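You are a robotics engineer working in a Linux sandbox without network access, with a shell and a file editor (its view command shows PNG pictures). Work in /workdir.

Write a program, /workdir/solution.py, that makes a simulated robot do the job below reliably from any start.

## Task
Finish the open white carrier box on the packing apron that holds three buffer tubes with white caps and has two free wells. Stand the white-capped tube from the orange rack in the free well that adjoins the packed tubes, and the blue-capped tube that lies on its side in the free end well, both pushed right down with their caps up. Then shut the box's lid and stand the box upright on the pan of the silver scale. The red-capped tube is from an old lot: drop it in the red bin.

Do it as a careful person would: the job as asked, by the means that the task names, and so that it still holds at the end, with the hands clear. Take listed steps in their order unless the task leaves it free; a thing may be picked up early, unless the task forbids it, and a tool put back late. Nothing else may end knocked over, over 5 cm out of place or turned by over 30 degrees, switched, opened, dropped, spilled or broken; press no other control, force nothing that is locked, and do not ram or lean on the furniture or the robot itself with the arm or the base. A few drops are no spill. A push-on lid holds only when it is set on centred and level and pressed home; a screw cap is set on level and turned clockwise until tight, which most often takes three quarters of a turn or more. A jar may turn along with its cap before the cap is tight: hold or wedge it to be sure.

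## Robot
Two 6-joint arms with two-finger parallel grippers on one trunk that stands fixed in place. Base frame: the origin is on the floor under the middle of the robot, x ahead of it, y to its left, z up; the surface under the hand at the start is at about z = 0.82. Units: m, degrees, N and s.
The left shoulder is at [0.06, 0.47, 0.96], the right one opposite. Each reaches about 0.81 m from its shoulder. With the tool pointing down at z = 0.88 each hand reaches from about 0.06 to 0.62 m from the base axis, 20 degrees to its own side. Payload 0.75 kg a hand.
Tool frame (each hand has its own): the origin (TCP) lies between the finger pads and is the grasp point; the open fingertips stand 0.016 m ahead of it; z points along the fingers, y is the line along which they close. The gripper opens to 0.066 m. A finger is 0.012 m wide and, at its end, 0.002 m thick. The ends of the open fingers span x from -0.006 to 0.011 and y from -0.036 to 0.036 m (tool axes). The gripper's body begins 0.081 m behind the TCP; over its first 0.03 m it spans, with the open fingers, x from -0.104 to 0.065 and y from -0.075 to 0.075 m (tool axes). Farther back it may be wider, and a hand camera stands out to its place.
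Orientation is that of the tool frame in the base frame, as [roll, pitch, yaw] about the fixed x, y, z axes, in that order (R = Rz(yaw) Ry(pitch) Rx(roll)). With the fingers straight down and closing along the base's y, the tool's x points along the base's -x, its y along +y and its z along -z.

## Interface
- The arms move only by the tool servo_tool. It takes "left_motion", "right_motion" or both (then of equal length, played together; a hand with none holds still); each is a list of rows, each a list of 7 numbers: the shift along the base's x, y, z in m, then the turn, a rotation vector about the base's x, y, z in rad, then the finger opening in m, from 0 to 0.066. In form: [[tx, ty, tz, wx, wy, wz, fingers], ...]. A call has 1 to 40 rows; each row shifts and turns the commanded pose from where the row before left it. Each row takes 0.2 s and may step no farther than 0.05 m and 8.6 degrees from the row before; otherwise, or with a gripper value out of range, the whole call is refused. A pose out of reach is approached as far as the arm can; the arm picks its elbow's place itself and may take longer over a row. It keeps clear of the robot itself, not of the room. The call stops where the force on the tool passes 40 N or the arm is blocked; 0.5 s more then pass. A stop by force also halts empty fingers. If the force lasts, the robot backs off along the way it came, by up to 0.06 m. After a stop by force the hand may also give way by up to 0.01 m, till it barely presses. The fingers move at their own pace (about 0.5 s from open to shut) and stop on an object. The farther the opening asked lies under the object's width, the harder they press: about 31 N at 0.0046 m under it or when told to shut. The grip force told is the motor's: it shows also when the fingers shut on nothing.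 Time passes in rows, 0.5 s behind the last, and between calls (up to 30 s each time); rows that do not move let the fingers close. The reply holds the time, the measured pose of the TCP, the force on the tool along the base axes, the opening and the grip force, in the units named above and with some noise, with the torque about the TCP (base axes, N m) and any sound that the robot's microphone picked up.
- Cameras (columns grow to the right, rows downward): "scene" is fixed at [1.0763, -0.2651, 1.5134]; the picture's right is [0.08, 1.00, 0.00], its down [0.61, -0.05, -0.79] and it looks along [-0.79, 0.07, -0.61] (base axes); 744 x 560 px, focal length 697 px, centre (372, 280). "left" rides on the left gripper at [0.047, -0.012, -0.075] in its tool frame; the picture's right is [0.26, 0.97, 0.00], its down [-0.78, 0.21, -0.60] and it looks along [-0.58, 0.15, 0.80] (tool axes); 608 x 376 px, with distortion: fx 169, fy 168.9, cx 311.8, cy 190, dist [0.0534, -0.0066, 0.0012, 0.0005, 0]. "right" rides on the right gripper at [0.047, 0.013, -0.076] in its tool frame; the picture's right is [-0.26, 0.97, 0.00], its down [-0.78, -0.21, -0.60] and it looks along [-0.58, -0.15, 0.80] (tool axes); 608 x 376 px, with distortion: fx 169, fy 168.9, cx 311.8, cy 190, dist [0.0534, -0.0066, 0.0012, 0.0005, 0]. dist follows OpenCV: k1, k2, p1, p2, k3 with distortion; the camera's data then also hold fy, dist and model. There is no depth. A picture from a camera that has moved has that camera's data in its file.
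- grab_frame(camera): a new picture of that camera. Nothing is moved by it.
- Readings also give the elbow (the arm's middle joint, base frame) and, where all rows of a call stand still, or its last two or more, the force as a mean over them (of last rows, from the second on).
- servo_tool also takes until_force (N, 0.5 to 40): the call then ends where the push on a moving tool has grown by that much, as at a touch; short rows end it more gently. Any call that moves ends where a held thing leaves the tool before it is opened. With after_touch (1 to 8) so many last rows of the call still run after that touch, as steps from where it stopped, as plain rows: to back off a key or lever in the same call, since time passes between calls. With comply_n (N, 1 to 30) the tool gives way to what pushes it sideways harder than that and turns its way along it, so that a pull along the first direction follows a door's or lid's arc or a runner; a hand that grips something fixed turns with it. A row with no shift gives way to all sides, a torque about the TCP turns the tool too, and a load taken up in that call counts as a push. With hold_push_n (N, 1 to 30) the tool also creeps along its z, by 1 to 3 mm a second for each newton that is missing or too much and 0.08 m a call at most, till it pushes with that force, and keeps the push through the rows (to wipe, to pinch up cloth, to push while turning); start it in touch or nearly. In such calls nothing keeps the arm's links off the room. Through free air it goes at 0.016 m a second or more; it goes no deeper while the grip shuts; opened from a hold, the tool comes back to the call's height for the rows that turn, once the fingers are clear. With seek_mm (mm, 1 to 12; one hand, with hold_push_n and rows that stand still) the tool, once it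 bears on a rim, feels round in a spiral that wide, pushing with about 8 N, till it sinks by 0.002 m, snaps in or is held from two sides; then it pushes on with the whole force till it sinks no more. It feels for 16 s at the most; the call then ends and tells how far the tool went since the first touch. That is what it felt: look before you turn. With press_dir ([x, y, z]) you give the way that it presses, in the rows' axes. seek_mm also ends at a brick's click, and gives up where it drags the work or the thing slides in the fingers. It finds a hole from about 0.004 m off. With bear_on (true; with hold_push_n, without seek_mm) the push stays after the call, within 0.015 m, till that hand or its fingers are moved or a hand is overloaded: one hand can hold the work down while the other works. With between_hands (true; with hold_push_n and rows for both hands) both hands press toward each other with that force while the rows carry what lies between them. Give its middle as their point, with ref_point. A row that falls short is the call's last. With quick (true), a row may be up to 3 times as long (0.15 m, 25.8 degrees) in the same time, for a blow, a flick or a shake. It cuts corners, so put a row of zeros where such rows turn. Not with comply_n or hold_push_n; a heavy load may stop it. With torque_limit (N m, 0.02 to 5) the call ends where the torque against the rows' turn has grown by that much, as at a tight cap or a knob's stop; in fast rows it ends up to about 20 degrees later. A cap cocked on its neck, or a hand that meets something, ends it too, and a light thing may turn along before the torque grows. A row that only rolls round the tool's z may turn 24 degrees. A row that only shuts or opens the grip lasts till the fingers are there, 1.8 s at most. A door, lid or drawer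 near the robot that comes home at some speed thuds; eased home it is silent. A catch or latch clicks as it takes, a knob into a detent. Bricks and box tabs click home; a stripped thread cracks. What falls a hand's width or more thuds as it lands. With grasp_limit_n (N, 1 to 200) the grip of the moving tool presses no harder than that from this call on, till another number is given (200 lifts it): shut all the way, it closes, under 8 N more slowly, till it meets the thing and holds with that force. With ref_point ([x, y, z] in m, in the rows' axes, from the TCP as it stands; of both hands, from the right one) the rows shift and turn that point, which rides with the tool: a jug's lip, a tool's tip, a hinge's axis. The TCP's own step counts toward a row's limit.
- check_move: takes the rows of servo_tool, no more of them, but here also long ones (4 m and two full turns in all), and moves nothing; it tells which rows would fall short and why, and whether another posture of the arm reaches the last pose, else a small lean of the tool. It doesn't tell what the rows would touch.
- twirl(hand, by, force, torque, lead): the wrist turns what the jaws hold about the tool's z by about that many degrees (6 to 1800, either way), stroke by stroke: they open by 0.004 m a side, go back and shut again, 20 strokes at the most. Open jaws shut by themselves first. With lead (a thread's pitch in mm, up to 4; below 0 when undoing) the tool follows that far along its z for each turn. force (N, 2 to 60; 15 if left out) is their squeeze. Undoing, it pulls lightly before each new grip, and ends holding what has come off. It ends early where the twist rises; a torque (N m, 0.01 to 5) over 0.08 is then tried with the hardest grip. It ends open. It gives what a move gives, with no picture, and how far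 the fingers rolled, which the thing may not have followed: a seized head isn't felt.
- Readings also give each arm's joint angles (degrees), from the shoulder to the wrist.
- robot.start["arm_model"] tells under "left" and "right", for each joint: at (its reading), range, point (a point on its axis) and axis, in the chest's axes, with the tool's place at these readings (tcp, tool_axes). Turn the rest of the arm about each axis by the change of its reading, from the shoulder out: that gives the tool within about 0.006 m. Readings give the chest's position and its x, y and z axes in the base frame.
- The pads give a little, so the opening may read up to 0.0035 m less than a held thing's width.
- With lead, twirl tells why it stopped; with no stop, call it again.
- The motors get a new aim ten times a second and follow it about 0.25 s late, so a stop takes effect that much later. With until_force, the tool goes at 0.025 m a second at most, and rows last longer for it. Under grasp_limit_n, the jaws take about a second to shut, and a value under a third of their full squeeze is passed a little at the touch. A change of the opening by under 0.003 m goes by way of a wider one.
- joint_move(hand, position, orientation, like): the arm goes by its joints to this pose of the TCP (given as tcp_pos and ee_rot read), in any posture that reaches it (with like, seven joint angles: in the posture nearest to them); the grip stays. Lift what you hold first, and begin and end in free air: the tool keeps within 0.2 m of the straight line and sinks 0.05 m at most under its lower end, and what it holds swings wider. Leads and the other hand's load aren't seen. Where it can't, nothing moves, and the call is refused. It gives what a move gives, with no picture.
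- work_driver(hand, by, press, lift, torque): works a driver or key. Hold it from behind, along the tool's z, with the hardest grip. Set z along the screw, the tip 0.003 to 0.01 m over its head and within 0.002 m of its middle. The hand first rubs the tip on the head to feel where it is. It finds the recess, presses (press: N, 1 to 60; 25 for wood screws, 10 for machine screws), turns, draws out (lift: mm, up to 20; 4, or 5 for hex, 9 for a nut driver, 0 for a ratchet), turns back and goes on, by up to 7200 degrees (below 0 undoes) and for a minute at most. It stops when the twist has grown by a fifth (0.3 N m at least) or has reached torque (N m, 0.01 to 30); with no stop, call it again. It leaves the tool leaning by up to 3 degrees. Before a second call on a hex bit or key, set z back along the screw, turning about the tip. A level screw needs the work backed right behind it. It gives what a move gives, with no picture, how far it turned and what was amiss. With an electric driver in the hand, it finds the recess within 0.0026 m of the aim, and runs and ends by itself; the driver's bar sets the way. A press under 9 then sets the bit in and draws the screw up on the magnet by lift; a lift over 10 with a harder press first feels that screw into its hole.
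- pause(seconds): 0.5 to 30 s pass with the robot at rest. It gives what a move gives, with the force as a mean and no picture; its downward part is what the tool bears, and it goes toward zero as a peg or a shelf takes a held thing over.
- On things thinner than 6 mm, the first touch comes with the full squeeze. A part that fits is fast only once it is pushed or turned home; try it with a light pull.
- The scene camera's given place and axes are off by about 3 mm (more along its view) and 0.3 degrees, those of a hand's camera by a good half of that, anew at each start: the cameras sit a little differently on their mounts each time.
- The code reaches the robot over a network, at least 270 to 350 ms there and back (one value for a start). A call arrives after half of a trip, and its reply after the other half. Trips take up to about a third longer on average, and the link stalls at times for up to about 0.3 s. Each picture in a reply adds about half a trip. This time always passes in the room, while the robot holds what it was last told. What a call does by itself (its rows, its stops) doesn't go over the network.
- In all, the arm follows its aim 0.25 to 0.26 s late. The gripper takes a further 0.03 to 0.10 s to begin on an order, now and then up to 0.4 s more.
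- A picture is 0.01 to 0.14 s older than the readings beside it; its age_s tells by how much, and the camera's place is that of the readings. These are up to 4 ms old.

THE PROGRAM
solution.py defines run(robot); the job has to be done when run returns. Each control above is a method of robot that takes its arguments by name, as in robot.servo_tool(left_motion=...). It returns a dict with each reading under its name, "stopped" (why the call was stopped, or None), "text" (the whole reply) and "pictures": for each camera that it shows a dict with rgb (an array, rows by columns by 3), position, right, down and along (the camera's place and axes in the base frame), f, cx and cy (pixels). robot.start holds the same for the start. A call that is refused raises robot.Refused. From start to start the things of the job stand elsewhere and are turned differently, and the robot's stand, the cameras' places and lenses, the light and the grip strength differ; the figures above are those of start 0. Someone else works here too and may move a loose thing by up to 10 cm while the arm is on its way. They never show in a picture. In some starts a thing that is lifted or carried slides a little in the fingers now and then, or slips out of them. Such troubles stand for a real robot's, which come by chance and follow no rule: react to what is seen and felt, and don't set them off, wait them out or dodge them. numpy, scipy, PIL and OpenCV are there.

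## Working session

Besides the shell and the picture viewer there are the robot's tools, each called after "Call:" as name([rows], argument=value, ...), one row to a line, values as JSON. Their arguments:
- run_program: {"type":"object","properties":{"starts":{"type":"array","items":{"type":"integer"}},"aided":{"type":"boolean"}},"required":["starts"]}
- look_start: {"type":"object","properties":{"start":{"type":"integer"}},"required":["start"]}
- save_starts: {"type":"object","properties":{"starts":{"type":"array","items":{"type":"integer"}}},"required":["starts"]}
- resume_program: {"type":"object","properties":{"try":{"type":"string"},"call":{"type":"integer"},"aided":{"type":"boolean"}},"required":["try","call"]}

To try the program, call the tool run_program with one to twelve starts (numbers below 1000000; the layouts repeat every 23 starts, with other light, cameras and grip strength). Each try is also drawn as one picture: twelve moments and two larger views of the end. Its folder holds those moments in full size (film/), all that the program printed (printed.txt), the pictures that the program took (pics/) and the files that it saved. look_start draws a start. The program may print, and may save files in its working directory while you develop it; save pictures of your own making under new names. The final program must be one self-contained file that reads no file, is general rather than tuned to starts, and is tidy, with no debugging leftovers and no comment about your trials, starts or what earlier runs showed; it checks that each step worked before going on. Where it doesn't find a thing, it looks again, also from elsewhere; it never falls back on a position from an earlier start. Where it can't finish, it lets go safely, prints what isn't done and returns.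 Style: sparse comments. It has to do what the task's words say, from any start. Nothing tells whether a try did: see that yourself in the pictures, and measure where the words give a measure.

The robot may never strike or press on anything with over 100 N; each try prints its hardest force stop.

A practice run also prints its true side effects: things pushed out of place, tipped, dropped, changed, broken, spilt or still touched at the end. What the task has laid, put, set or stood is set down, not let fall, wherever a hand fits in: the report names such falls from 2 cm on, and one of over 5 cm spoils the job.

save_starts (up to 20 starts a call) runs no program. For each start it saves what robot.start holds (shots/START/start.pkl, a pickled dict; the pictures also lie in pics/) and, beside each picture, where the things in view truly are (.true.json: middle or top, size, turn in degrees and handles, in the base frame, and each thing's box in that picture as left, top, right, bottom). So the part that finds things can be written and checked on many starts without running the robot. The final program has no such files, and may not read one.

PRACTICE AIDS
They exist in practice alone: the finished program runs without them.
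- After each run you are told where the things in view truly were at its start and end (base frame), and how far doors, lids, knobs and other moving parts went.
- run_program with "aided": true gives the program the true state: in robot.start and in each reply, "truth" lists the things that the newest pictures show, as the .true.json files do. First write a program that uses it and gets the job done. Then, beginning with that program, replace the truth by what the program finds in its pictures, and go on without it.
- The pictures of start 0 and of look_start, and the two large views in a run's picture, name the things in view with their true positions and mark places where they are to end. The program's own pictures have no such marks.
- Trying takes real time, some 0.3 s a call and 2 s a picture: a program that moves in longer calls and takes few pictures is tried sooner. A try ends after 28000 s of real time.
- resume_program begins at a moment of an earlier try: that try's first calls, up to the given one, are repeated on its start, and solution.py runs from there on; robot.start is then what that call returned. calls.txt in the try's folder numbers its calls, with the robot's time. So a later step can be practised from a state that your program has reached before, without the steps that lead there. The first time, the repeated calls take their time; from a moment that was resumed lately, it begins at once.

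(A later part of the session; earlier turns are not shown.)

```bash
cd /workdir && ls && wc -l parts/*.py tools/*.py && cat build.sh && cat parts/a_geom.py parts/b_view.py
```

```text
build.sh
exp1.py
exp2.py
exp3.py
parts
pics
runs
shots
solution.py
start0
t.py
t2.py
tools
v
   94 parts/a_geom.py
   66 parts/b_view.py
  162 parts/b_zfit.py
  153 parts/b_zshapes.py
  231 parts/c_arm.py
   96 parts/d_world.py
  155 parts/e_rig.py
  189 parts/g_job.py
   11 tools/dead.py
   14 tools/dead2.py
   11 tools/dead3.py
   54 tools/dev.py
   48 tools/env.py
   21 tools/err0.py
   28 tools/fitplay.py
   11 tools/mont.py
   22 tools/rec.py
   21 tools/tab.py
    9 tools/tr.py
   34 tools/tracing.py
 1430 total
#!/bin/bash
cd /workdir; cat parts/*.py tools/tracing.py "$1" > solution.py; python -c "import ast;ast.parse(open('solution.py').read())"
"""Packs two tubes into a carrier box, shuts it, stands it on the scale and bins the old tube."""
import cv2
import numpy as np
from scipy.spatial import cKDTree
from scipy.spatial.transform import Rotation

MM = 0.001
X, Y, Z = np.eye(3)


class Failed(Exception):
    """A step could not be done."""


# ---------------------------------------------------------------- geometry

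def unit(v):
    v = np.asarray(v, float)
    return v / np.maximum(np.linalg.norm(v, axis=-1, keepdims=True), 1e-12)


def norm(v):
    return float(np.linalg.norm(v))


def turn(w):
    return cv2.Rodrigues(np.asarray(w, float))[0]


def about(axis, degrees):
    return turn(unit(axis) * np.radians(degrees))


def rotvec(R):
    return Rotation.from_matrix(R).as_rotvec()


def angle(a, b):
    return float(np.degrees(np.arccos(np.clip(unit(a) @ unit(b), -1, 1))))


def heading(v):
    return float(np.degrees(np.arctan2(v[1], v[0])))


def wrap(degrees):
    return (degrees + 180) % 360 - 180


def aligning(a, b):
    """The shortest rotation that takes direction a to direction b."""
    return about(np.cross(a, b), angle(a, b))


class Pose:
    def __init__(self, p=(0, 0, 0), R=None):
        self.p = np.array(p, float)
        self.R = np.eye(3) if R is None else np.array(R, float)

    def __matmul__(self, other):
        if isinstance(other, Pose):
            return Pose(self.R @ other.p + self.p, self.R @ other.R)
        return np.asarray(other, float) @ self.R.T + self.p

    @property
    def inv(self):
        return Pose(-self.R.T @ self.p, self.R.T)

    @property
    def yaw(self):
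        return heading(self.R[:, 0])

    def shifted(self, d):
        return Pose(self.p + d, self.R)

    def nudged(self, d):
        """Shifted by d[:3] and turned by d[3:], both in its own axes."""
        return self @ Pose(d[:3], turn(d[3:]))

    def minus(self, other):
        d = other.inv @ self
        return np.r_[d.p, rotvec(d.R)]

    def toward(self, other, share):
        return self.nudged(other.minus(self) * share)


def flat(x, y, z, yaw):
    return Pose((x, y, z), about(Z, yaw))


def tool_axes(head, lean, roll=0.0):
    """Fingers leaning from straight down toward a heading; at roll 0 the camera is beneath them."""
    return about(Z, head) @ about(Y, -lean) @ np.diag([-1.0, 1.0, -1.0]) @ about(Z, roll)


# ---------------------------------------------------------------- pictures

GREY, BLUE, RED, ORANGE = range(4)


class View:
    """A picture with its camera; `pose` may be corrected once something known is seen."""

    def __init__(self, picture):
        self.rgb = np.asarray(picture["rgb"])
        self.height, self.width = self.rgb.shape[:2]
        axes = np.array([picture["right"], picture["down"], picture["along"]]).T
        self.pose = Pose(picture["position"], Rotation.from_matrix(axes).as_matrix())
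        self.f = np.array([picture["f"], picture.get("fy", picture["f"])])
        self.centre = np.array([picture["cx"], picture["cy"]]) - 0.5
        self.dist = np.array(picture.get("dist", np.zeros(5)), float)
        self.free = np.ones((self.height, self.width), np.uint8)
        image = cv2.GaussianBlur(self.rgb.astype(np.float32), (0, 0), 0.6)
        r, g, b = cv2.split(np.log(image + 25))
        grey = np.log(image.mean(axis=2) + 25)
        self.channels = [grey, 2 * (b - (r + g) / 2), r - (g + b) / 2, (r + g) / 2 - b]
        self._slopes = {}

    def project(self, points, pose=None):
        c = (pose or self.pose).inv @ points
        xy = c[..., :2] / np.maximum(c[..., 2:], 1e-4)
        x, y = xy[..., 0], xy[..., 1]
        r2 = np.minimum(x * x + y * y, 5.5)
        k1, k2, p1, p2, k3 = self.dist
        bent = xy * (1 + r2 * (k1 + r2 * (k2 + r2 * k3)))[..., None]
        x, y = np.clip(x, -2.4, 2.4), np.clip(y, -2.4, 2.4)
        bent += np.stack([2 * p1 * x * y + p2 * (r2 + 2 * x * x), p1 * (r2 + 2 * y * y) + 2 * p2 * x * y], -1)
        return np.clip(bent * self.f + self.centre, -3000, 3000)

    def ray(self, pixels):
        pixels = np.asarray(pixels, float)
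        xy = ((pixels - self.centre) / self.f).reshape(-1, 1, 2)
        xy = cv2.undistortPoints(xy, np.eye(3), self.dist).reshape(pixels.shape)
        return unit(np.concatenate([xy, np.ones_like(xy[..., :1])], -1) @ self.pose.R.T)

    def onto(self, pixels, z):
        ray = self.ray(pixels)
        return self.pose.p + ray * (z - self.pose.p[2]) / np.minimum(ray[..., 2:], -1e-3)

    def sees(self, pixels, margin=2):
        u, v = np.round(pixels[..., 0]).astype(int), np.round(pixels[..., 1]).astype(int)
        inside = (u >= margin) & (u < self.width - margin) & (v >= margin) & (v < self.height - margin)
        return inside & (self.free[np.clip(v, 0, self.height - 1), np.clip(u, 0, self.width - 1)] > 0)

    def slopes(self, blur):
        """Each channel's slope, scaled toward unit length where it is strong."""
        if blur not in self._slopes:
            soft = [cv2.GaussianBlur(c, (0, 0), blur) for c in self.channels]
            slope = np.array([np.dstack([cv2.Sobel(c, -1, 1, 0), cv2.Sobel(c, -1, 0, 1)]) / 8 for c in soft])
            size = np.linalg.norm(slope, axis=-1, keepdims=True)
            self._slopes[blur] = slope / (size + 0.02 / blur) * self.free[..., None]
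        return self._slopes[blur]


def sample(image, pixels, method=cv2.INTER_LINEAR):
    pixels = np.asarray(pixels, np.float32)
    grid = pixels.reshape(-1, pixels.shape[-2] if pixels.ndim > 1 else 1, 2)
    out = cv2.remap(image, grid, None, method, borderMode=cv2.BORDER_REPLICATE)
    return out.reshape(pixels.shape[:-1] + image.shape[2:])
```

```bash
cd /workdir && cat parts/b_zfit.py parts/b_zshapes.py
```

```text
# ---------------------------------------------------------------- fitting shapes to edges
# An edge sample is a row: point, tangent, direction of its brighter side (or 0), channel, weight.

def edge_rows(points, tangents, bright=None, channel=GREY, weight=1.0):
    rows = np.zeros((len(points), 11))
    rows[:, :3], rows[:, 3:6], rows[:, 9:] = points, unit(tangents), (channel, weight)
    if bright is not None:
        rows[:, 6:9] = bright
    return rows


def segment(a, b, *look, step=2.5 * MM, **more):
    a, b = np.asarray(a, float), np.asarray(b, float)
    n = max(2, round(norm(b - a) / step))
    return edge_rows(a + np.outer((np.arange(n) + 0.5) / n, b - a), b - a, *look, **more)


def ring(centre, radius, outward=0, n=16, **look):
    """A level circle; outward is 1 if it is brighter outside, -1 if inside."""
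    a = np.arange(n) * 2 * np.pi / n
    spokes = np.c_[np.cos(a), np.sin(a), 0 * a]
    return edge_rows(centre + radius * spokes, np.cross(Z, spokes), outward * spokes, **look)


def clear_of_plates(rows, eye, plates):
    """The samples that no plate (corner, side, side) hides from the eye."""
    sight, keep = eye - rows[:, :3], np.ones(len(rows), bool)
    for corner, u, v in plates:
        n = np.cross(u, v)
        s = (corner - rows[:, :3]) @ n / (sight @ n + 1e-18)
        hit = rows[:, :3] + s[:, None] * sight - corner
        a, b = hit @ u / (u @ u), hit @ v / (v @ v)
        keep &= ~((s * np.linalg.norm(sight, axis=1) > 1.5 * MM) & (s < 1) & (a > 0) & (a < 1) & (b > 0) & (b < 1))
    return rows[keep]


def in_picture(view, pose, rows):
    """Pixels, picture normals and polarities of the samples that are in sight."""
    at = view.project(pose @ rows[:, :3])
    along = view.project(pose @ (rows[:, :3] + 0.2 * MM * rows[:, 3:6])) - at
    normal = unit(along[:, ::-1] * (-1, 1))
    toward = view.project(pose @ (rows[:, :3] + 0.2 * MM * rows[:, 6:9])) - at
    polarity = np.sign((toward * normal).sum(1))
    ahead = (view.pose.inv @ (pose @ rows[:, :3]))[:, 2] > 0.015
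    keep = view.sees(at, 3) & ahead
    return rows[keep], at[keep], normal[keep], polarity[keep]


def pixel_jacobian(view, pose, points):
    base = view.project(pose @ points)
    return np.stack([(view.project(pose.nudged(1e-5 * e) @ points) - base) / 1e-5 for e in np.eye(6)], -1)


def find_edges(view, rows, at, normal, polarity, reach):
    """Offset along the normal of the likeliest edge near each sample, and its strength (0 to 1)."""
    steps = np.arange(-reach - 1.5, reach + 1.6, 0.5)
    profile = np.zeros((len(rows), len(steps)), np.float32)
    tangent = normal[:, ::-1] * (1, -1)
    for channel in np.unique(rows[:, 9]).astype(int):
        m = rows[:, 9] == channel
        line = at[m, None] + steps[:, None] * normal[m, None]
        profile[m] = sum(sample(view.channels[channel], line + s * tangent[m, None], cv2.INTER_CUBIC) for s in (-1, 0, 1)) / 3
    slope = profile[:, 2:] - profile[:, :-2]
    slope = np.where(polarity[:, None] == 0, np.abs(slope), slope * polarity[:, None])
    left, mid, right, steps = slope[:, :-2], slope[:, 1:-1], slope[:, 2:], steps[2:-2]
    strength = np.maximum(mid, 0) / (np.abs(mid) + 0.03)
    merit = np.where((mid >= left) & (mid >= right), np.sqrt(np.maximum(mid, 0)), 0) * np.exp(-(steps / reach) ** 2)
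    i, best = np.arange(len(rows)), merit.argmax(1)
    l, m, r = left[i, best], mid[i, best], right[i, best]
    offset = steps[best] + 0.25 * np.clip((l - r) / np.minimum(l - 2 * m + r, -1e-6), -1, 1)
    return offset, np.where(merit[i, best] > 0, strength[i, best], 0)


class Fit:
    def __init__(self, pose, cov, score, seen, cost):
        self.pose, self.cov, self.score, self.seen, self.cost = pose, cov, score, seen, cost
        self.merit = score - 0.006 * cost


def fit(shape, views, prior, cov, begin=None, reaches=(4, 3, 2, 1.5, 1.5)):
    """Moves a shape from its prior pose onto the edges in the views."""
    pose, known = begin or prior, np.linalg.inv(cov)
    for reach in reaches:
        J, offsets, weights, wanted = [np.zeros((0, 6))], [[]], [[]], 1e-9
        for view in views:
            rows, at, normal, polarity = in_picture(view, pose, shape(pose.inv @ view.pose.p))
            if len(rows):
                offset, strength = find_edges(view, rows, at, normal, polarity, reach)
                J.append(np.einsum("ni,nij->nj", normal, pixel_jacobian(view, pose, rows[:, :3])))
                offsets.append(offset)
                weights.append(strength * rows[:, 10])
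                wanted += rows[:, 10].sum()
        J, offsets, weights = np.vstack(J), np.concatenate(offsets), np.concatenate(weights)
        d, pull = np.zeros(6), prior.minus(pose)
        for width in np.linspace(reach, 0.3 * reach, 4):
            w = weights / (1 + ((offsets - J @ d) / width) ** 2) ** 2
            info = J.T @ (w[:, None] * J) + known
            d = np.linalg.solve(info, J.T @ (w * offsets) + known @ pull)
        pose = pose.nudged(d)
    score = (weights * np.exp(-((offsets - J @ d) / 0.9) ** 2)).sum() / max(wanted, 12)
    away = pose.minus(prior)
    return Fit(pose, np.linalg.inv(info), score, wanted, away @ known @ away)


def agreement(view, rows, pixels, normal, polarity, blur):
    """How well the picture's slopes suit the samples, for many trial placings at once."""
    u = np.clip(pixels[..., 0] + 0.5, 0, view.width - 1).astype(int)
    v = np.clip(pixels[..., 1] + 0.5, 0, view.height - 1).astype(int)
    slope = view.slopes(blur)[rows[:, 9].astype(int), v, u]
    across = slope[..., 0] * normal[:, 0] + slope[..., 1] * normal[:, 1]
    across = np.where(polarity == 0, np.abs(across), np.maximum(across * polarity, 0))
    return across ** 2 @ rows[:, 10]


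def search(shape, views, prior, cov, tries=16000, keep=6):
    """Like fit, but first tries poses from all over the prior."""
    random, root, known = np.random.default_rng(0), np.linalg.cholesky(cov), np.linalg.inv(cov)
    sights = [(view, *in_picture(view, prior, shape(prior.inv @ view.pose.p))) for view in views]
    sights = [(view, *[a[::1 + len(a) // 130] for a in rest]) for view, *rest in sights if len(rest[0])]
    if not sights:
        return Fit(prior, cov, 0.0, 0.0, 0.0)
    J = np.concatenate([pixel_jacobian(view, prior, rows[:, :3]) for view, rows, *_ in sights]).reshape(-1, 6)
    motion = J.T @ J / len(J)

    def rate(nudges, blur):
        turns, total = Rotation.from_rotvec(nudges[:, 3:]).as_matrix(), 0
        for view, rows, _, normal, polarity in sights:
            pixels = view.project(prior @ (rows[:, :3] @ turns.transpose(0, 2, 1) + nudges[:, None, :3]))
            total += agreement(view, rows, pixels, normal, polarity, blur)
        return total / sum(s[1][:, 10].sum() for s in sights) - 0.002 * (nudges @ known * nudges).sum(1)

    def peaks(nudges, scores, n, apart):
        found = []
        while len(found) < n and scores.max() > -9:
            found.append(nudges[scores.argmax()])
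            d = nudges - found[-1]
            scores = np.where((d @ motion * d).sum(1) < apart ** 2, -9, scores)
        return np.array(found)

    nudges = random.standard_normal((tries, 6)) @ root.T * 1.15
    nudges = peaks(nudges, np.concatenate([rate(part, 2.0) for part in np.array_split(nudges, 8)]), 5 * keep, 3)
    for size in (1.2, 0.6):
        near = np.linalg.cholesky(np.linalg.inv(motion / size ** 2 + 4 * known))
        trials = nudges[:, None] + np.vstack([np.zeros(6), random.standard_normal((60, 6)) @ near.T])
        scores = rate(trials.reshape(-1, 6), 1.2).reshape(len(nudges), -1)
        nudges = trials[np.arange(len(nudges)), scores.argmax(1)]
    fits = [fit(shape, views, prior, cov, prior.nudged(d), (3, 2, 1.5)) for d in peaks(nudges, scores.max(1), keep, 2)]
    best = max(fits, key=lambda f: f.merit)
    return fit(shape, views, prior, cov, best.pose, (2.5, 2, 1.5, 1.5))


def spread(shift, degrees):
    """Covariance of a pose in its own axes."""
    return np.diag(np.r_[np.ones(3) * shift, np.radians(np.ones(3) * degrees)] ** 2 + 1e-12)


def carrier(source, target):
    """Takes a small motion of a frame to that of another frame that is rigid with it."""
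    d = target.inv @ source
    return np.block([[d.R, np.cross(d.p, d.R.T).T], [np.zeros((3, 3)), d.R]])


# ---------------------------------------------------------------- the things
# The carrier's frame: origin under its middle, x toward the hinge, y toward the packed end.

BENCH = 0.82
BOX_X, BOX_Y, BOX_TOP, CARD = 11 * MM, 40 * MM, 51 * MM, 0.6 * MM
PITCH, WELL_FLOOR, WELL_MOUTH = 15 * MM, 2 * MM, 32.5 * MM
LID, FLAP = 22 * MM, 11 * MM
TUBE, CAP, CAP_R, BODY_R = 47 * MM, 9 * MM, 6.5 * MM, 5.25 * MM
STRIPE = (28.7 * MM, 1.8 * MM, 32.8 * MM)


def lid_axes(lid):
    a = np.radians(lid)
    return np.array([-np.cos(a), 0, np.sin(a)]), np.array([-np.sin(a), 0, -np.cos(a)])


def box_plates(lid):
    a, b, h = BOX_X - CARD / 2, BOX_Y - CARD / 2, BOX_TOP
    out, inward = lid_axes(lid)
    hinge = np.array([BOX_X, -b, h])
    return [(np.array([-a, -b, 0]), 2 * b * Y, h * Z), (np.array([a, -b, 0]), 2 * b * Y, h * Z),
            (np.array([-a, -b, 0]), 2 * a * X, h * Z), (np.array([-a, b, 0]), 2 * a * X, h * Z),
            (hinge, 2 * b * Y, LID * out), (hinge + LID * out, 2 * b * Y, FLAP * inward)]


def box_shape(tubes=3, lid=120.0):
    a, b, h, c = BOX_X, BOX_Y, BOX_TOP, CARD
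    level, thick, reach = STRIPE
    top = WELL_FLOOR + TUBE
    rim = [segment((c - a, c - b, h), (c - a, b - c, h), -X)]
    rim += [segment((c - a, s * (b - c), h), (a - c, s * (b - c), h), s * Y, step=1.5 * MM) for s in (-1, 1)]
    caps = [ring((0, (2 - i) * PITCH, top), 6.2 * MM, -1, 14) for i in range(min(tubes, 4))]
    stripe = [segment((-a, -reach, level + s * thick / 2), (-a, reach, level + s * thick / 2), -s * Z, BLUE, 0.7)
              for s in (-1, 1)]

    def shape(eye):
        front, back, ends = eye[0] < -a, eye[0] > a, [eye[1] < -b, eye[1] > b]
        parts = (rim + caps if lid > 45 else []) + (stripe if eye[0] < -a - 0.25 * norm(eye - level * Z) else [])
        for sx, side in ((-1, front), (1, back)):
            if side:
                parts.append(segment((sx * a, -b, 0), (sx * a, b, 0), weight=0.6))
            for sy, end in zip((-1, 1), ends):
                if side or end:
                    parts.append(segment((sx * a, sy * b, 0), (sx * a, sy * b, h), weight=0.7))
        for sy, end in zip((-1, 1), ends):
            if end:
                parts.append(segment((-a, sy * b, 0), (a, sy * b, 0), weight=0.6))
        out, _ = lid_axes(lid)
        corners = [np.array([a, s * b, h]) for s in (-1, 1)]
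        parts += [segment(p, p + LID * out, weight=0.4) for p in corners]
        parts.append(segment(corners[0] + LID * out, corners[1] + LID * out, weight=0.4))
        if lid <= 45 or back:
            parts.append(segment(*corners, weight=0.4))
        return clear_of_plates(np.vstack(parts), eye, box_plates(lid))

    return shape


# A tube's frame: origin in the middle of its cap, z away from its tip.
TIP = (CAP / 2 - TUBE) * Z


def tube_shape(channel=None):
    look = {} if channel is None else {"channel": channel}

    def shape(eye):
        across = unit(eye * (1, 1, 0))
        side, parts = np.cross(Z, across), []
        for radius, low, high, cap in ((BODY_R, TIP, -CAP / 2 * Z, False), (CAP_R, -CAP / 2 * Z, CAP / 2 * Z, True)):
            near = min(radius / norm(eye[:2]), 0.9)
            for s in (-1, 1):
                out = radius * (near * across + s * np.sqrt(1 - near ** 2) * side)
                parts.append(segment(out + low, out + high, -out if cap and look else None,
                                     step=(1.2 if cap else 2) * MM, **(look if cap else {})))
        for radius, level, up, cap in ((BODY_R, TIP[2], -1, False), (CAP_R, -CAP / 2, -1, True), (CAP_R, CAP / 2, 1, True)):
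            rows = ring(level * Z, radius, n=24, **(look if cap else {}))
            rows[:, 6:9] = -up * Z * bool(cap and look)
            far = (eye[2] - level) * up > 0 and (up > 0 or not cap)
            parts.append(rows[rows[:, :3] @ across / radius * (-1 if far else 1) > 0.3])
        return np.vstack(parts)

    return shape


RACK_X, RACK_Y, RACK_TOP = 68 * MM, 29 * MM, 22 * MM
RACK_HOLES = np.array([(26 * MM * i, 13 * MM * j, RACK_TOP) for i in range(-2, 3) for j in (-1, 1)])


def rack_shape(eye):
    parts = [ring(hole, 6.3 * MM, 1, 8, weight=0.7) for hole in RACK_HOLES]
    for out, along in ((RACK_X * X, RACK_Y * Y), (RACK_Y * Y, RACK_X * X)):
        for out in (out, -out):
            level = 0 * Z if (eye - out) @ out > 0 else RACK_TOP * Z
            parts.append(segment(out - along + level, out + along + level, -out - (eye - level) * (level[2] == 0),
                                 ORANGE, step=5 * MM))
    return np.vstack(parts)


# The scale's frame: x away from its display.
SCALE_X, SCALE_Y, SCALE_TOP, PAN = 77 * MM, 69.5 * MM, 18 * MM, np.array([18, 0, 18]) * MM


def scale_shape(eye):
    r, up = 19 * MM, SCALE_TOP * Z
    parts = [ring(up + np.array([-58, -45, 2]) * MM, 9 * MM, 1, 12)]
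    for s in (-1, 1):
        parts += [segment(up + (r - SCALE_X, s * SCALE_Y, 0), up + (SCALE_X - r, s * SCALE_Y, 0), step=6 * MM),
                  segment(up + (s * SCALE_X, r - SCALE_Y, 0), up + (s * SCALE_X, SCALE_Y - r, 0), step=6 * MM),
                  segment(up + (-0.058 + s * 0.012, -0.03, 0), up + (-0.058 + s * 0.012, 0.03, 0), step=6 * MM),
                  segment(up + (-0.07, s * 0.03, 0), up + (-0.046, s * 0.03, 0), step=6 * MM)]
        for t in (-1, 1):
            arc = ring(up + (s * (SCALE_X - r), t * (SCALE_Y - r), 0), r, n=20)
            parts.append(arc[(s * arc[:, 4] > 0.1) & (-t * arc[:, 3] > 0.1)])
    return np.vstack(parts)


# A finger's inner face in the tool's x and z, and its thickness there.
FINGER = np.array([[-2, 16, 2], [8.5, 16, 2], [19, -20, 12], [30, -52, 19], [26, -60, 19], [-16, -60, 19],
                   [-17, -52, 19], [-10, -20, 12]]) * MM


def finger_corners(width, side):
    x, z, thick = FINGER.T
    return np.vstack([np.c_[x, side * (width / 2 + t), z] for t in (0 * thick, thick)])


def finger_shape(width):
    parts = []
    for s in (-1, 1):
        low, high, low_back, high_back = np.array(
            [(-1.3, 0, 16), (8.3, 0, 16), (-11.1, 2.4 * s, -14), (14.4, 13.6 * s, -14)]) * MM + s * width / 2 * Y
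        parts += [segment(low, high, Z - s * Y, step=1.4 * MM), segment(low, low_back, -X - s * Y, step=3.2 * MM),
                  segment(high, high_back, X, step=3.2 * MM)]
    return lambda eye: np.vstack(parts)


def hide(view, points, margin=3):
    hull = cv2.convexHull(np.round(view.project(points)).astype(np.int32))
    cv2.fillConvexPoly(view.free, hull, 0)
    cv2.polylines(view.free, [hull], True, 0, 2 * margin + 1)


def block_points(low, high, step=0.02):
    axes = [np.linspace(a, b, int((b - a) / step) + 2) for a, b in zip(low, high)]
    return np.stack(np.meshgrid(*axes), -1).reshape(-1, 3)


HAND_PARTS = [block_points(np.array(low) * MM, np.array(high) * MM) for low, high in (
    ((-22, -75, -125), (30, 75, -81)), ((35, -24, -100), (65, 24, -75)),
    ((-104, -23, -125), (-25, 23, -81)), ((-35, -35, -235), (35, 35, -130)))]
HAND_BODY = np.vstack(HAND_PARTS)
```

```bash
cd /workdir && cat parts/c_arm.py parts/d_world.py
```

```text
# ---------------------------------------------------------------- arms

JOINTS = [0, 1, 3, 4, 5, 6]
OPEN = 0.066


class Chain:
    """Forward and inverse kinematics of one arm."""

    def __init__(self, start, side):
        model, chest = start["arm_model"][side], np.array(start["chest position"])
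        self.at = np.radians(model["at"])[JOINTS]
        self.low, self.high = np.radians(model["range"])[JOINTS].T
        self.points = np.array(model["point"])[JOINTS] + chest
        self.axes = unit(np.array(model["axis"])[JOINTS])
        self.tool = Pose(model["tcp"] + chest, Rotation.from_matrix(np.array(model["tool_axes"]).T).as_matrix())
        self.shoulder, self.wrist = self.points[1], self.tool.inv @ self.points[4]
        self.stretch = norm(self.points[2] - self.shoulder) + norm(self.points[4] - self.points[2])

    def links(self, q):
        R, t, axes, points = np.eye(3), np.zeros(3), [], []
        for axis, point, change in zip(self.axes, self.points, q - self.at):
            axes.append(R @ axis)
            points.append(R @ point + t)
            step = turn(axis * change)
            R, t = R @ step, t + R @ (point - step @ point)
        return Pose(t, R) @ self.tool, np.array(axes), np.array(points)

    def jacobian(self, q):
        now, axes, points = self.links(q)
        return np.vstack([np.cross(axes, now.p - points).T, axes.T])

    def forward(self, q):
        return self.links(q)[0]

    def inverse(self, goal, q, steps=40):
        """Joint angles near q for a pose, or None."""
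        for _ in range(steps):
            now, axes, points = self.links(q)
            miss = np.r_[goal.p - now.p, 0.3 * rotvec(goal.R @ now.R.T)]
            if norm(miss) < 2e-6:
                return q
            J = np.vstack([np.cross(axes, now.p - points).T, 0.3 * axes.T])
            d = np.linalg.solve(J.T @ J + (1e-7 + 0.02 * miss @ miss) * np.eye(6), J.T @ miss)
            q = q + d * min(1.0, 0.5 / np.abs(d).max())
        return q if norm(miss) < 2e-4 else None

    def solve(self, goal):
        """Joint angles for a pose with the elbow up and the wrist unflipped, or None."""
        wrist = goal @ self.wrist - self.shoulder
        if not 0.2 < norm(wrist) < self.stretch:
            return None
        q = np.radians([0, 25, 70, 0, 60, 0])
        q[0] = self.at[0] + np.radians(wrap(heading(wrist) - heading(self.points[4] - self.shoulder)))
        twist = self.forward(q).R.T @ goal.R
        q[5] = np.arctan2(twist[1, 0] - twist[0, 1], twist[0, 0] + twist[1, 1])
        q = self.inverse(goal, q)
        if q is None:
            return None
        if np.sin(q[4]) < 0:
            q = q * (1, 1, 1, 1, -1, 1) + (0, 0, 0, np.pi, 0, np.pi)
        q = np.radians(wrap(np.degrees(q)))
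        return q if self.strain(q) < np.inf else None

    def strain(self, q):
        """How near the joints are to their ends, to full stretch and to a straight wrist."""
        spare = np.degrees(np.r_[q - self.low, self.high - q, 2.4 - abs(q[3]), q[4], q[2]])
        least, plenty = np.r_[[4] * 13, 10, 32], np.r_[[20] * 13, 28, 68]
        cost = np.r_[[1] * 14, 5] @ np.maximum((plenty - spare) / (plenty - least), 0) ** 2
        return cost if (spare > least).all() else np.inf


class Play:
    """Learns by how much each joint's command must lead it: friction, sag and a drifting rest.

    The last six states are the error in the commanded pose that the program keeps track of."""

    def __init__(self):
        self.state = np.radians(np.r_[0.2, 1.05, 0.45, 0.22, 0.22, 0.25, 0, 2.4, 0.8, 2, 1.5, 0, np.zeros(12)])
        self.cov = np.diag(np.radians(np.r_[0.08, 0.25, 0.15, 0.1, 0.1, 0.12, 0, 0.8, 0.8, 1.5, 1.5, 0, [0.1] * 6, [0] * 6]) ** 2)
        self.doubt_command(0.01, 1.5)

    def doubt_command(self, shift, degrees):
        self.cov[18:, :] = self.cov[:, 18:] = 0
        self.cov[18:, 18:] = spread(shift, degrees)

    def lead(self, J, way):
        return self.state[:6] * way + self.state[6:12] * J[2] + self.state[12:18]

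    def learn(self, J, R, lag, way, travel):
        self.cov[12:18, 12:18] += np.diag(np.radians(0.02 + 0.004 * np.degrees(travel) * np.ones(6)) ** 2)
        inverse = J.T @ np.linalg.inv(J @ J.T + 1e-5 * np.eye(6))
        H = np.hstack([np.diag(way), np.diag(J[2]), np.eye(6), inverse[:, :3], inverse[:, 3:] @ R])
        noise = np.diag(np.where(way == 0, self.state[:6], 0) ** 2 + np.radians(0.05) ** 2)
        noise = noise + inverse @ spread(0.5 * MM, 0.14) @ inverse.T
        gain = self.cov @ H.T @ np.linalg.inv(H @ self.cov @ H.T + noise)
        self.state += gain @ (lag - self.lead(J, way))
        self.cov -= gain @ H @ self.cov
        self.state[:6] = np.maximum(self.state[:6], np.radians(0.03))
        error, self.state[18:] = self.state[18:].copy(), 0
        return error


class Arm:
    """Goals are true poses of the tool; joint angles are always those that the motors read."""

    def __init__(self, rig, side):
        self.rig, self.world, self.side, self.camera = rig, rig.world, side, side + " camera"
        self.chain, self.play, self.opening = Chain(rig.state, side), Play(), OPEN
        self.q = np.radians(self.value("joint angles"))[JOINTS]
        self.world.add_arm(self)
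        self.sense()
        self.mount = self.chain.forward(self.q).inv @ View(rig.state["pictures"][side]).pose
        self.world.put(self.camera, self.mount, spread([0.0012, 0.0012, 0.0018], 0.2), side)
        self.command = self.chain.forward(self.q)
        self.learn(self.q, np.zeros(6), 0.0)

    def value(self, name):
        return np.array(self.rig.state[f"{self.side}_{name}"])

    @property
    def tool(self):
        return self.world.pose(self.side)

    @property
    def width(self):
        return float(self.value("grip_width"))

    def sense(self):
        """Takes the joint angles from the last reply, refined by the finer reading of the tool's place."""
        coarse = np.radians(self.value("joint angles"))[JOINTS]
        J, miss = self.chain.jacobian(coarse)[:3], self.value("tcp_pos") - self.chain.forward(coarse).p
        q = coarse + J.T @ np.linalg.solve(J @ J.T + 1e-3 * np.eye(3), miss)
        self.world.loosen(self.side, q - self.q)
        self.q = q

    def tool_at(self, q):
        return self.chain.forward(q + self.world.offsets(self.side, q)) @ self.world.value[self.side]

    def joints(self, goal, near=None):
        goal = goal @ self.world.value[self.side].inv
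        q = self.chain.solve(goal) if near is None else self.chain.inverse(goal, near + self.world.offsets(self.side, near))
        return None if q is None else q - self.world.offsets(self.side, q - self.world.offsets(self.side, q))

    def send(self, poses, opening=None, **options):
        if opening is not None:
            self.opening = float(np.clip(opening, 0.0, OPEN))
        rows = []
        for pose in poses:
            d, w = pose.p - self.command.p, rotvec(pose.R @ self.command.R.T)
            n = int(max(norm(d) / 0.049, np.degrees(norm(w)) / 8.4)) + 1
            rows += [[*map(float, np.r_[d, w] / n), self.opening]] * n
            self.command = pose
        for i in range(0, len(rows), 40):
            self.rig.state = self.rig.robot.servo_tool(**{f"{self.side}_motion": rows[i:i + 40]}, **options)
            for arm in self.rig.arms.values():
                arm.sense()
            if self.rig.state["stopped"]:
                self.command = self.chain.forward(self.q)
                self.play.doubt_command(0.4 * MM, 0.1)
                return False
        return True

    def learn(self, aim, way, travel):
        error = self.play.learn(self.chain.jacobian(self.q), self.command.R, aim - self.q, way, travel)
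        self.command = Pose(self.command.p - error[:3], self.command.R @ turn(-error[3:]))

    def follow(self, path, opening=None, free=True, **options):
        """Runs through joint angles, each command leading by the joint's play; at the end it lets the joints rest."""
        start = before = self.q
        aims, way = [], np.zeros(6)
        for q in path:
            J = self.chain.jacobian(q)
            moving = np.abs(q - before) > np.radians(0.025)
            way = np.where(moving, np.sign(q - before), way)
            if not aims:
                aims.append(before + self.play.lead(J, 0.7 * way))
            aims.append(q + self.play.lead(J, way))
            before = np.where(moving, q, before)
        aim = aims[-1]
        aims += [aim] * 2 + [q + self.play.lead(J, 0.15 * way)] * free
        done = self.send([self.chain.forward(q) for q in aims], opening, **options)
        if done and free:
            went = self.q - start
            sure = (np.abs(went) > np.radians(0.12)) & ((np.sign(went) == way) | (np.abs(went) > 0.05))
            self.learn(np.where(sure, aim, aims[-1]), np.where(sure, way, 0), np.abs(went).max())
        return done

    def line(self, goal, step=0.02, begin=None):
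        """Joint angles along the straight way to a pose, or None."""
        q = self.q if begin is None else begin
        begin, path = self.tool_at(q), []
        d = goal.minus(begin)
        n = int(max(norm(d[:3]) / step, np.degrees(norm(d[3:])) / 6)) + 1
        for i in range(1, n + 1):
            q = self.joints(begin.toward(goal, i / n), q)
            if q is None or (q < self.chain.low).any() or (q > self.chain.high).any():
                return None
            path.append(q)
        return path

    def sweep(self, begin, goal):
        """Joint angles along the straight way in joint space."""
        poses = [self.chain.forward(begin + (goal - begin) * s) for s in np.linspace(0, 1, 9)]
        steps = np.array([b.minus(a) for a, b in zip(poses, poses[1:])])
        n = int(8 * max(np.linalg.norm(steps[:, :3], axis=1).max() / 0.03,
                        np.degrees(np.linalg.norm(steps[:, 3:], axis=1).max()) / 7.5,
                        np.degrees(np.abs(goal - begin).max()) / 80)) + 1
        return [begin + (goal - begin) * i / n for i in range(1, n + 1)]

    def move(self, goal, step=0.02, **options):
        path = self.line(goal, step)
        if path is None:
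            raise Failed(f"the {self.side} arm does not reach")
        return self.follow(path, **options)

    def settle(self, goal, within, tries=4, point=(0, 0, 0)):
        """Moves until a point of the tool is where the goal has it, within so much along each base axis."""
        for _ in range(tries):
            miss = self.tool @ point - goal @ point
            MISS(self, miss)
            if (np.abs(miss) < within).all():
                return True
            self.move(goal, 0.008)
        return bool((np.abs(self.tool @ point - goal @ point) < within).all())

    def grip(self, opening, **options):
        self.send([self.command] * 3, opening, **options)
        return self.width


# ---------------------------------------------------------------- where everything is

SLACK = np.radians([0.08, 0.12, 0.12, 0.4, 0.35, 0.3])


class World:
    """A Kalman filter over a tree of frames: the things, the cameras and the errors in the arms' readings."""

    def __init__(self):
        self.value, self.parent, self.arms, self.cov = {}, {}, {}, np.zeros((0, 0))

    def slot(self, name):
        first = 6 * list(self.value).index(name)
        return slice(first, first + 6)

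    def put(self, name, value, cov, parent=None):
        if name not in self.value:
            self.cov = np.pad(self.cov, (0, 6))
        self.value[name], self.parent[name] = value, parent
        own = self.slot(name)
        self.cov[own, :] = self.cov[:, own] = 0
        self.cov[own, own] = cov

    def add_arm(self, arm):
        self.arms[arm.side] = arm
        for part, size in (("zero", np.radians([1.2, 1, 1, 3, 2.5, 3])), ("slack", SLACK),
                           ("sag", np.radians([0.01, 1.5, 1.5, 4, 4, 0.01]))):
            self.put((arm.side, part), np.zeros(6), np.diag(size ** 2))
        self.put(arm.side, Pose(), spread(0.001, 0.2))

    def loosen(self, side, turned):
        own, kept = self.slot((side, "slack")), np.exp(-np.abs(turned) / 0.25)
        self.value[side, "slack"] *= kept
        self.cov[own, :] *= kept[:, None]
        self.cov[:, own] *= kept
        self.cov[own, own] += np.diag((1 - kept ** 2) * SLACK ** 2)

    def blur(self, name, cov):
        self.cov[self.slot(name), self.slot(name)] += cov

    def offsets(self, side, q):
        lever = self.arms[side].chain.jacobian(q)[2]
        return self.value[side, "zero"] + self.value[side, "slack"] + self.value[side, "sag"] * lever

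    def place(self, name):
        """A frame's pose, and how it depends on the states."""
        H = np.zeros((6, len(self.cov)))
        if name is None:
            return Pose(), H
        if name in self.arms:
            chain, q = self.arms[name].chain, self.arms[name].q
            base, J = chain.forward(q + self.offsets(name, q)), chain.jacobian(q)
            motion = np.vstack([base.R.T @ J[:3], base.R.T @ J[3:]])
            for part, lever in (("zero", 1), ("slack", 1), ("sag", J[2])):
                H[:, self.slot((name, part))] = motion * lever
        else:
            base, H = self.place(self.parent[name])
        pose = base @ self.value[name]
        H = carrier(base, pose) @ H
        H[:, self.slot(name)] += np.eye(6)
        return pose, H

    def pose(self, name):
        return self.place(name)[0]

    def between(self, name, other):
        """A frame's pose in another one, and how it depends on the states."""
        (pose, H), (base, G) = self.place(name), self.place(other)
        return base.inv @ pose, H - carrier(base, pose) @ G

    def doubt(self, name, other=None):
        H = self.between(name, other)[1]
        return H @ self.cov @ H.T

    def attach(self, name, parent, cov):
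        """Lets a frame ride on another one from now on."""
        (pose, H), own = self.between(name, parent), self.slot(name)
        change = np.eye(len(self.cov))
        change[own] = H
        self.value[name], self.parent[name], self.cov = pose, parent, change @ self.cov @ change.T
        self.blur(name, cov)

    def revise(self, H, before, shift, after):
        """Takes in that H times the states, known with covariance `before`, is off by `shift`."""
        gain = self.cov @ H.T @ np.linalg.inv(before)
        self.cov = self.cov - gain @ (before - after) @ gain.T
        self.cov = (self.cov + self.cov.T) / 2
        for name, d in zip(list(self.value), (gain @ shift).reshape(-1, 6)):
            value = self.value[name]
            self.value[name] = value.nudged(d) if isinstance(value, Pose) else value + d

    def tell(self, H, shift, error):
        before = H @ self.cov @ H.T + np.diag(np.square(error))
        self.revise(H, before, np.asarray(shift), 0 * before)
```

```bash
cd /workdir && cat parts/e_rig.py
```

```text
# ---------------------------------------------------------------- the robot among the things

SIDES = ("left", "right")
PARKED = np.radians([-5, -25, 108, 0, 85, 0])
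BLOCKS = {"box": [((-BOX_X, -BOX_Y, 0), (BOX_X, BOX_Y, BOX_TOP)), ((0.016, -BOX_Y, 0.056), (0.023, BOX_Y, 0.072)),
                  ((0.0125, -BOX_Y, 0.072), (0.02, BOX_Y, 0.076))],
          "spare box": [((-0.035, -0.06, -0.006), (0.035, 0.06, 0.02)), ((-BOX_X, -BOX_Y, 0), (0.023, BOX_Y, 0.076))],
          "rack": [((-RACK_X, -RACK_Y, 0), (RACK_X, RACK_Y, RACK_TOP))],
          "scale": [((-x, -y, 0), (x, y, SCALE_TOP)) for x, y in ((SCALE_X, 0.058), (0.072, 0.065), (0.065, SCALE_Y))],
          "bin": [((-0.052, -0.072, 0), (0.052, 0.072, 0.07))]}
BLOCKS.update({tube: [((-CAP_R, -CAP_R, TIP[2]), (CAP_R, CAP_R, CAP / 2))] for tube in ("white", "blue", "red")})


def finger_points(width):
    corners = [finger_corners(width, side) for side in (-1, 1)]
    return np.vstack([c[a] + (c[b] - c[a]) * share for c in corners for share in np.linspace(0, 1, 5)
                      for a, b in (([0, 1, 8, 9], [7, 2, 15, 10]), ([7, 2, 15, 10], [6, 3, 14, 11]))])


class Rig:
    def __init__(self, robot):
        self.robot, self.state, self.world = robot, robot.start, World()
        self.arms = {side: Arm(self, side) for side in SIDES}
        self.world.put("scene camera", View(robot.start["pictures"]["scene"]).pose, spread([0.003, 0.003, 0.005], 0.3))

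    def other(self, arm):
        return self.arms[SIDES[arm.side == "left"]]

    def look(self, source, picture=None):
        view = View(picture or self.robot.grab_frame(camera=source)["pictures"][source])
        if source in self.arms:
            self.world.loosen(source, np.full(6, 0.015))
        view.camera = source + " camera"
        view.pose, view.unmasked = self.world.pose(view.camera), view.free.copy()
        for arm in self.arms.values():
            parts = [finger_corners(arm.width, side) for side in (-1, 1)]
            if arm.side != source:
                parts += HAND_PARTS
            for part in parts:
                points = arm.tool @ part
                points = points[(view.pose.inv @ points)[:, 2] > 0.01]
                if len(points) > 2:
                    hide(view, points, 2)
        return view

    def match(self, view, name, shape, loose=0.0, noise=(0.25 * MM, 0.4)):
        """Fits a thing's shape in a view, as far as the world and a further covariance let it move."""
        view.pose = self.world.pose(view.camera)
        prior, H = self.world.pose(name), self.world.between(name, view.camera)[1]
        cov = H @ self.world.cov @ H.T + spread(*noise) + loose
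        rows = in_picture(view, prior, shape(prior.inv @ view.pose.p))[0][::5]
        J = pixel_jacobian(view, prior, rows[:, :3]).reshape(-1, 6)
        play = np.sqrt((J @ cov * J).sum() / max(len(rows), 1))
        found = search(shape, [view], prior, cov, int(np.clip(150 * play ** 2, 400, 20000)), 2 + int(min(play, 8) / 2))
        found.loose, found.revision = loose, (H, cov, found.pose.minus(prior), found.cov)
        return found

    def observe(self, view, name, shape, least=0.42, wider=(), **options):
        """Lets the world learn from a view of a thing, which may have moved by one of the wider covariances."""
        found = self.match(view, name, shape, **options)
        for loose in wider:
            if found.merit < least + 0.2:
                moved = self.match(view, name, shape, loose, **options)
                found = moved if moved.merit > found.merit + 0.025 else found
        TRACE(self, view, name, shape, found, least)
        if found.merit > least:
            self.world.blur(name, found.loose)
            self.world.revise(*found.revision)
        return found.merit > least

    def calibrate(self, arm, view):
        view.free, masked = view.unmasked, view.free
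        self.observe(view, arm.side, finger_shape(arm.width), 0.55, noise=(0.4 * MM, 0.05))
        view.free, view._slopes = masked, {}

    def body(self, arm, q):
        """Points on the hand and the arm behind the fingers, with their radii."""
        joints = arm.chain.links(q)[2]
        limbs = np.vstack([np.linspace(joints[1], joints[2], 6), np.linspace(joints[2], joints[4], 9)])
        return np.vstack([arm.tool_at(q) @ HAND_BODY, limbs]), np.r_[np.zeros(len(HAND_BODY)), np.full(15, 0.045)]

    def surroundings(self, arm, skip=(), others=()):
        """A function that gives the distance of points from the bench, the things and the other arm's postures."""
        blocks = [(self.world.pose(name).inv, *np.array(block)) for name in BLOCKS for block in BLOCKS[name]
                  if name in self.world.value and name not in skip and self.world.parent[name] != arm.side]
        other, trees = self.other(arm), []
        for q in others:
            points, radii = self.body(other, q)
            tree = cKDTree(np.vstack([points, other.tool_at(q) @ self.tips(other)]))
            trees.append((tree, np.pad(radii, (0, tree.n - len(radii)))))

        def distance(points, bench=BENCH):
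            gaps = [points[:, 2] - bench, np.hypot(*points[:, :2].T) - 0.05]
            for tree, radii in trees:
                apart, nearest = tree.query(points)
                gaps.append(apart - radii[nearest] - 0.012)
            for inverse, low, high in blocks:
                d = np.abs(inverse @ points - (low + high) / 2) - (high - low) / 2
                gaps.append(np.linalg.norm(np.maximum(d, 0), axis=1) + np.minimum(d.max(1), 0))
            return np.min(gaps, 0)

        return distance

    def tips(self, arm, width=None):
        """Points on the fingers and on what they hold, in the tool's frame."""
        held = [self.world.value[name] @ block_points(*BLOCKS[name][0]) for name in BLOCKS
                if self.world.parent.get(name) == arm.side]
        return np.vstack([finger_points(arm.width if width is None else width), *held])

    def room(self, arm, q, distance, tips, bench=BENCH):
        """Clearance of the hand's body and of its tips."""
        points, radii = self.body(arm, q)
        return (distance(points) - radii).min(), distance(arm.tool_at(q) @ tips, bench).min()

    def cost(self, arm, goal, distance, tips, gap):
        """How awkward a pose is, with the fingers wanted a gap away from everything but the bench."""
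        q = arm.joints(goal)
        if q is None:
            return np.inf
        body, tip = self.room(arm, q, distance, tips, 0.0)
        return arm.chain.strain(q) + np.exp((0.012 - body) / 0.008) + np.exp((gap - tip) / 0.002)

    def park(self, arm):
        if np.abs(arm.q - PARKED).max() > 0.1:
            self.travel(arm, PARKED)

    def travel(self, arm, goal, opening=None):
        """Goes to joint angles by the lowest way that keeps clear of everything."""
        distance, tips = self.surroundings(arm, others=[self.other(arm).q]), self.tips(arm, opening)
        ends = [min(self.room(arm, q, distance, tips)) for q in (arm.q, goal)]
        best = (-np.inf, None)
        for lifts in ((0, 0), (0.04, 0.04), (0.09, 0.09), (0.15, 0.15), (0.22, 0.22)):
            stops = [arm.q, self.raised(arm, arm.q, lifts[0]), self.raised(arm, goal, lifts[1]), goal]
            path = [q for a, b in zip(stops, stops[1:]) if np.abs(a - b).max() > 1e-4 for q in arm.sweep(a, b)] or [goal]
            places = np.array([arm.chain.forward(q).p for q in [arm.q] + path])
            gone = np.cumsum(np.linalg.norm(np.diff(places, axis=0), axis=1))
            wanted = np.minimum(np.minimum(ends[0] + 0.25 * gone, ends[1] + 0.25 * (gone[-1] - gone)) - 0.004, 0.04)
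            spare = min(min(self.room(arm, q, distance, tips)) - w for q, w in zip(path, wanted))
            best = max(best, (spare, path), key=lambda pair: pair[0])
            if spare > 0:
                break
        if best[0] < -0.03:
            raise Failed(f"no clear way for the {arm.side} arm")
        if not arm.follow(best[1], opening):
            raise Failed(f"the {arm.side} arm was stopped: {self.state['stopped']}")

    @staticmethod
    def raised(arm, q, height):
        """The hand straight above where it is at q, or else lifted from the shoulder."""
        above = arm.joints(arm.tool_at(q).shifted(height * Z), q)
        if above is None or arm.chain.strain(above) > 0.3 + arm.chain.strain(q):
            above = q + np.eye(6)[1] * height / arm.chain.jacobian(q)[2, 1]
        return above
```

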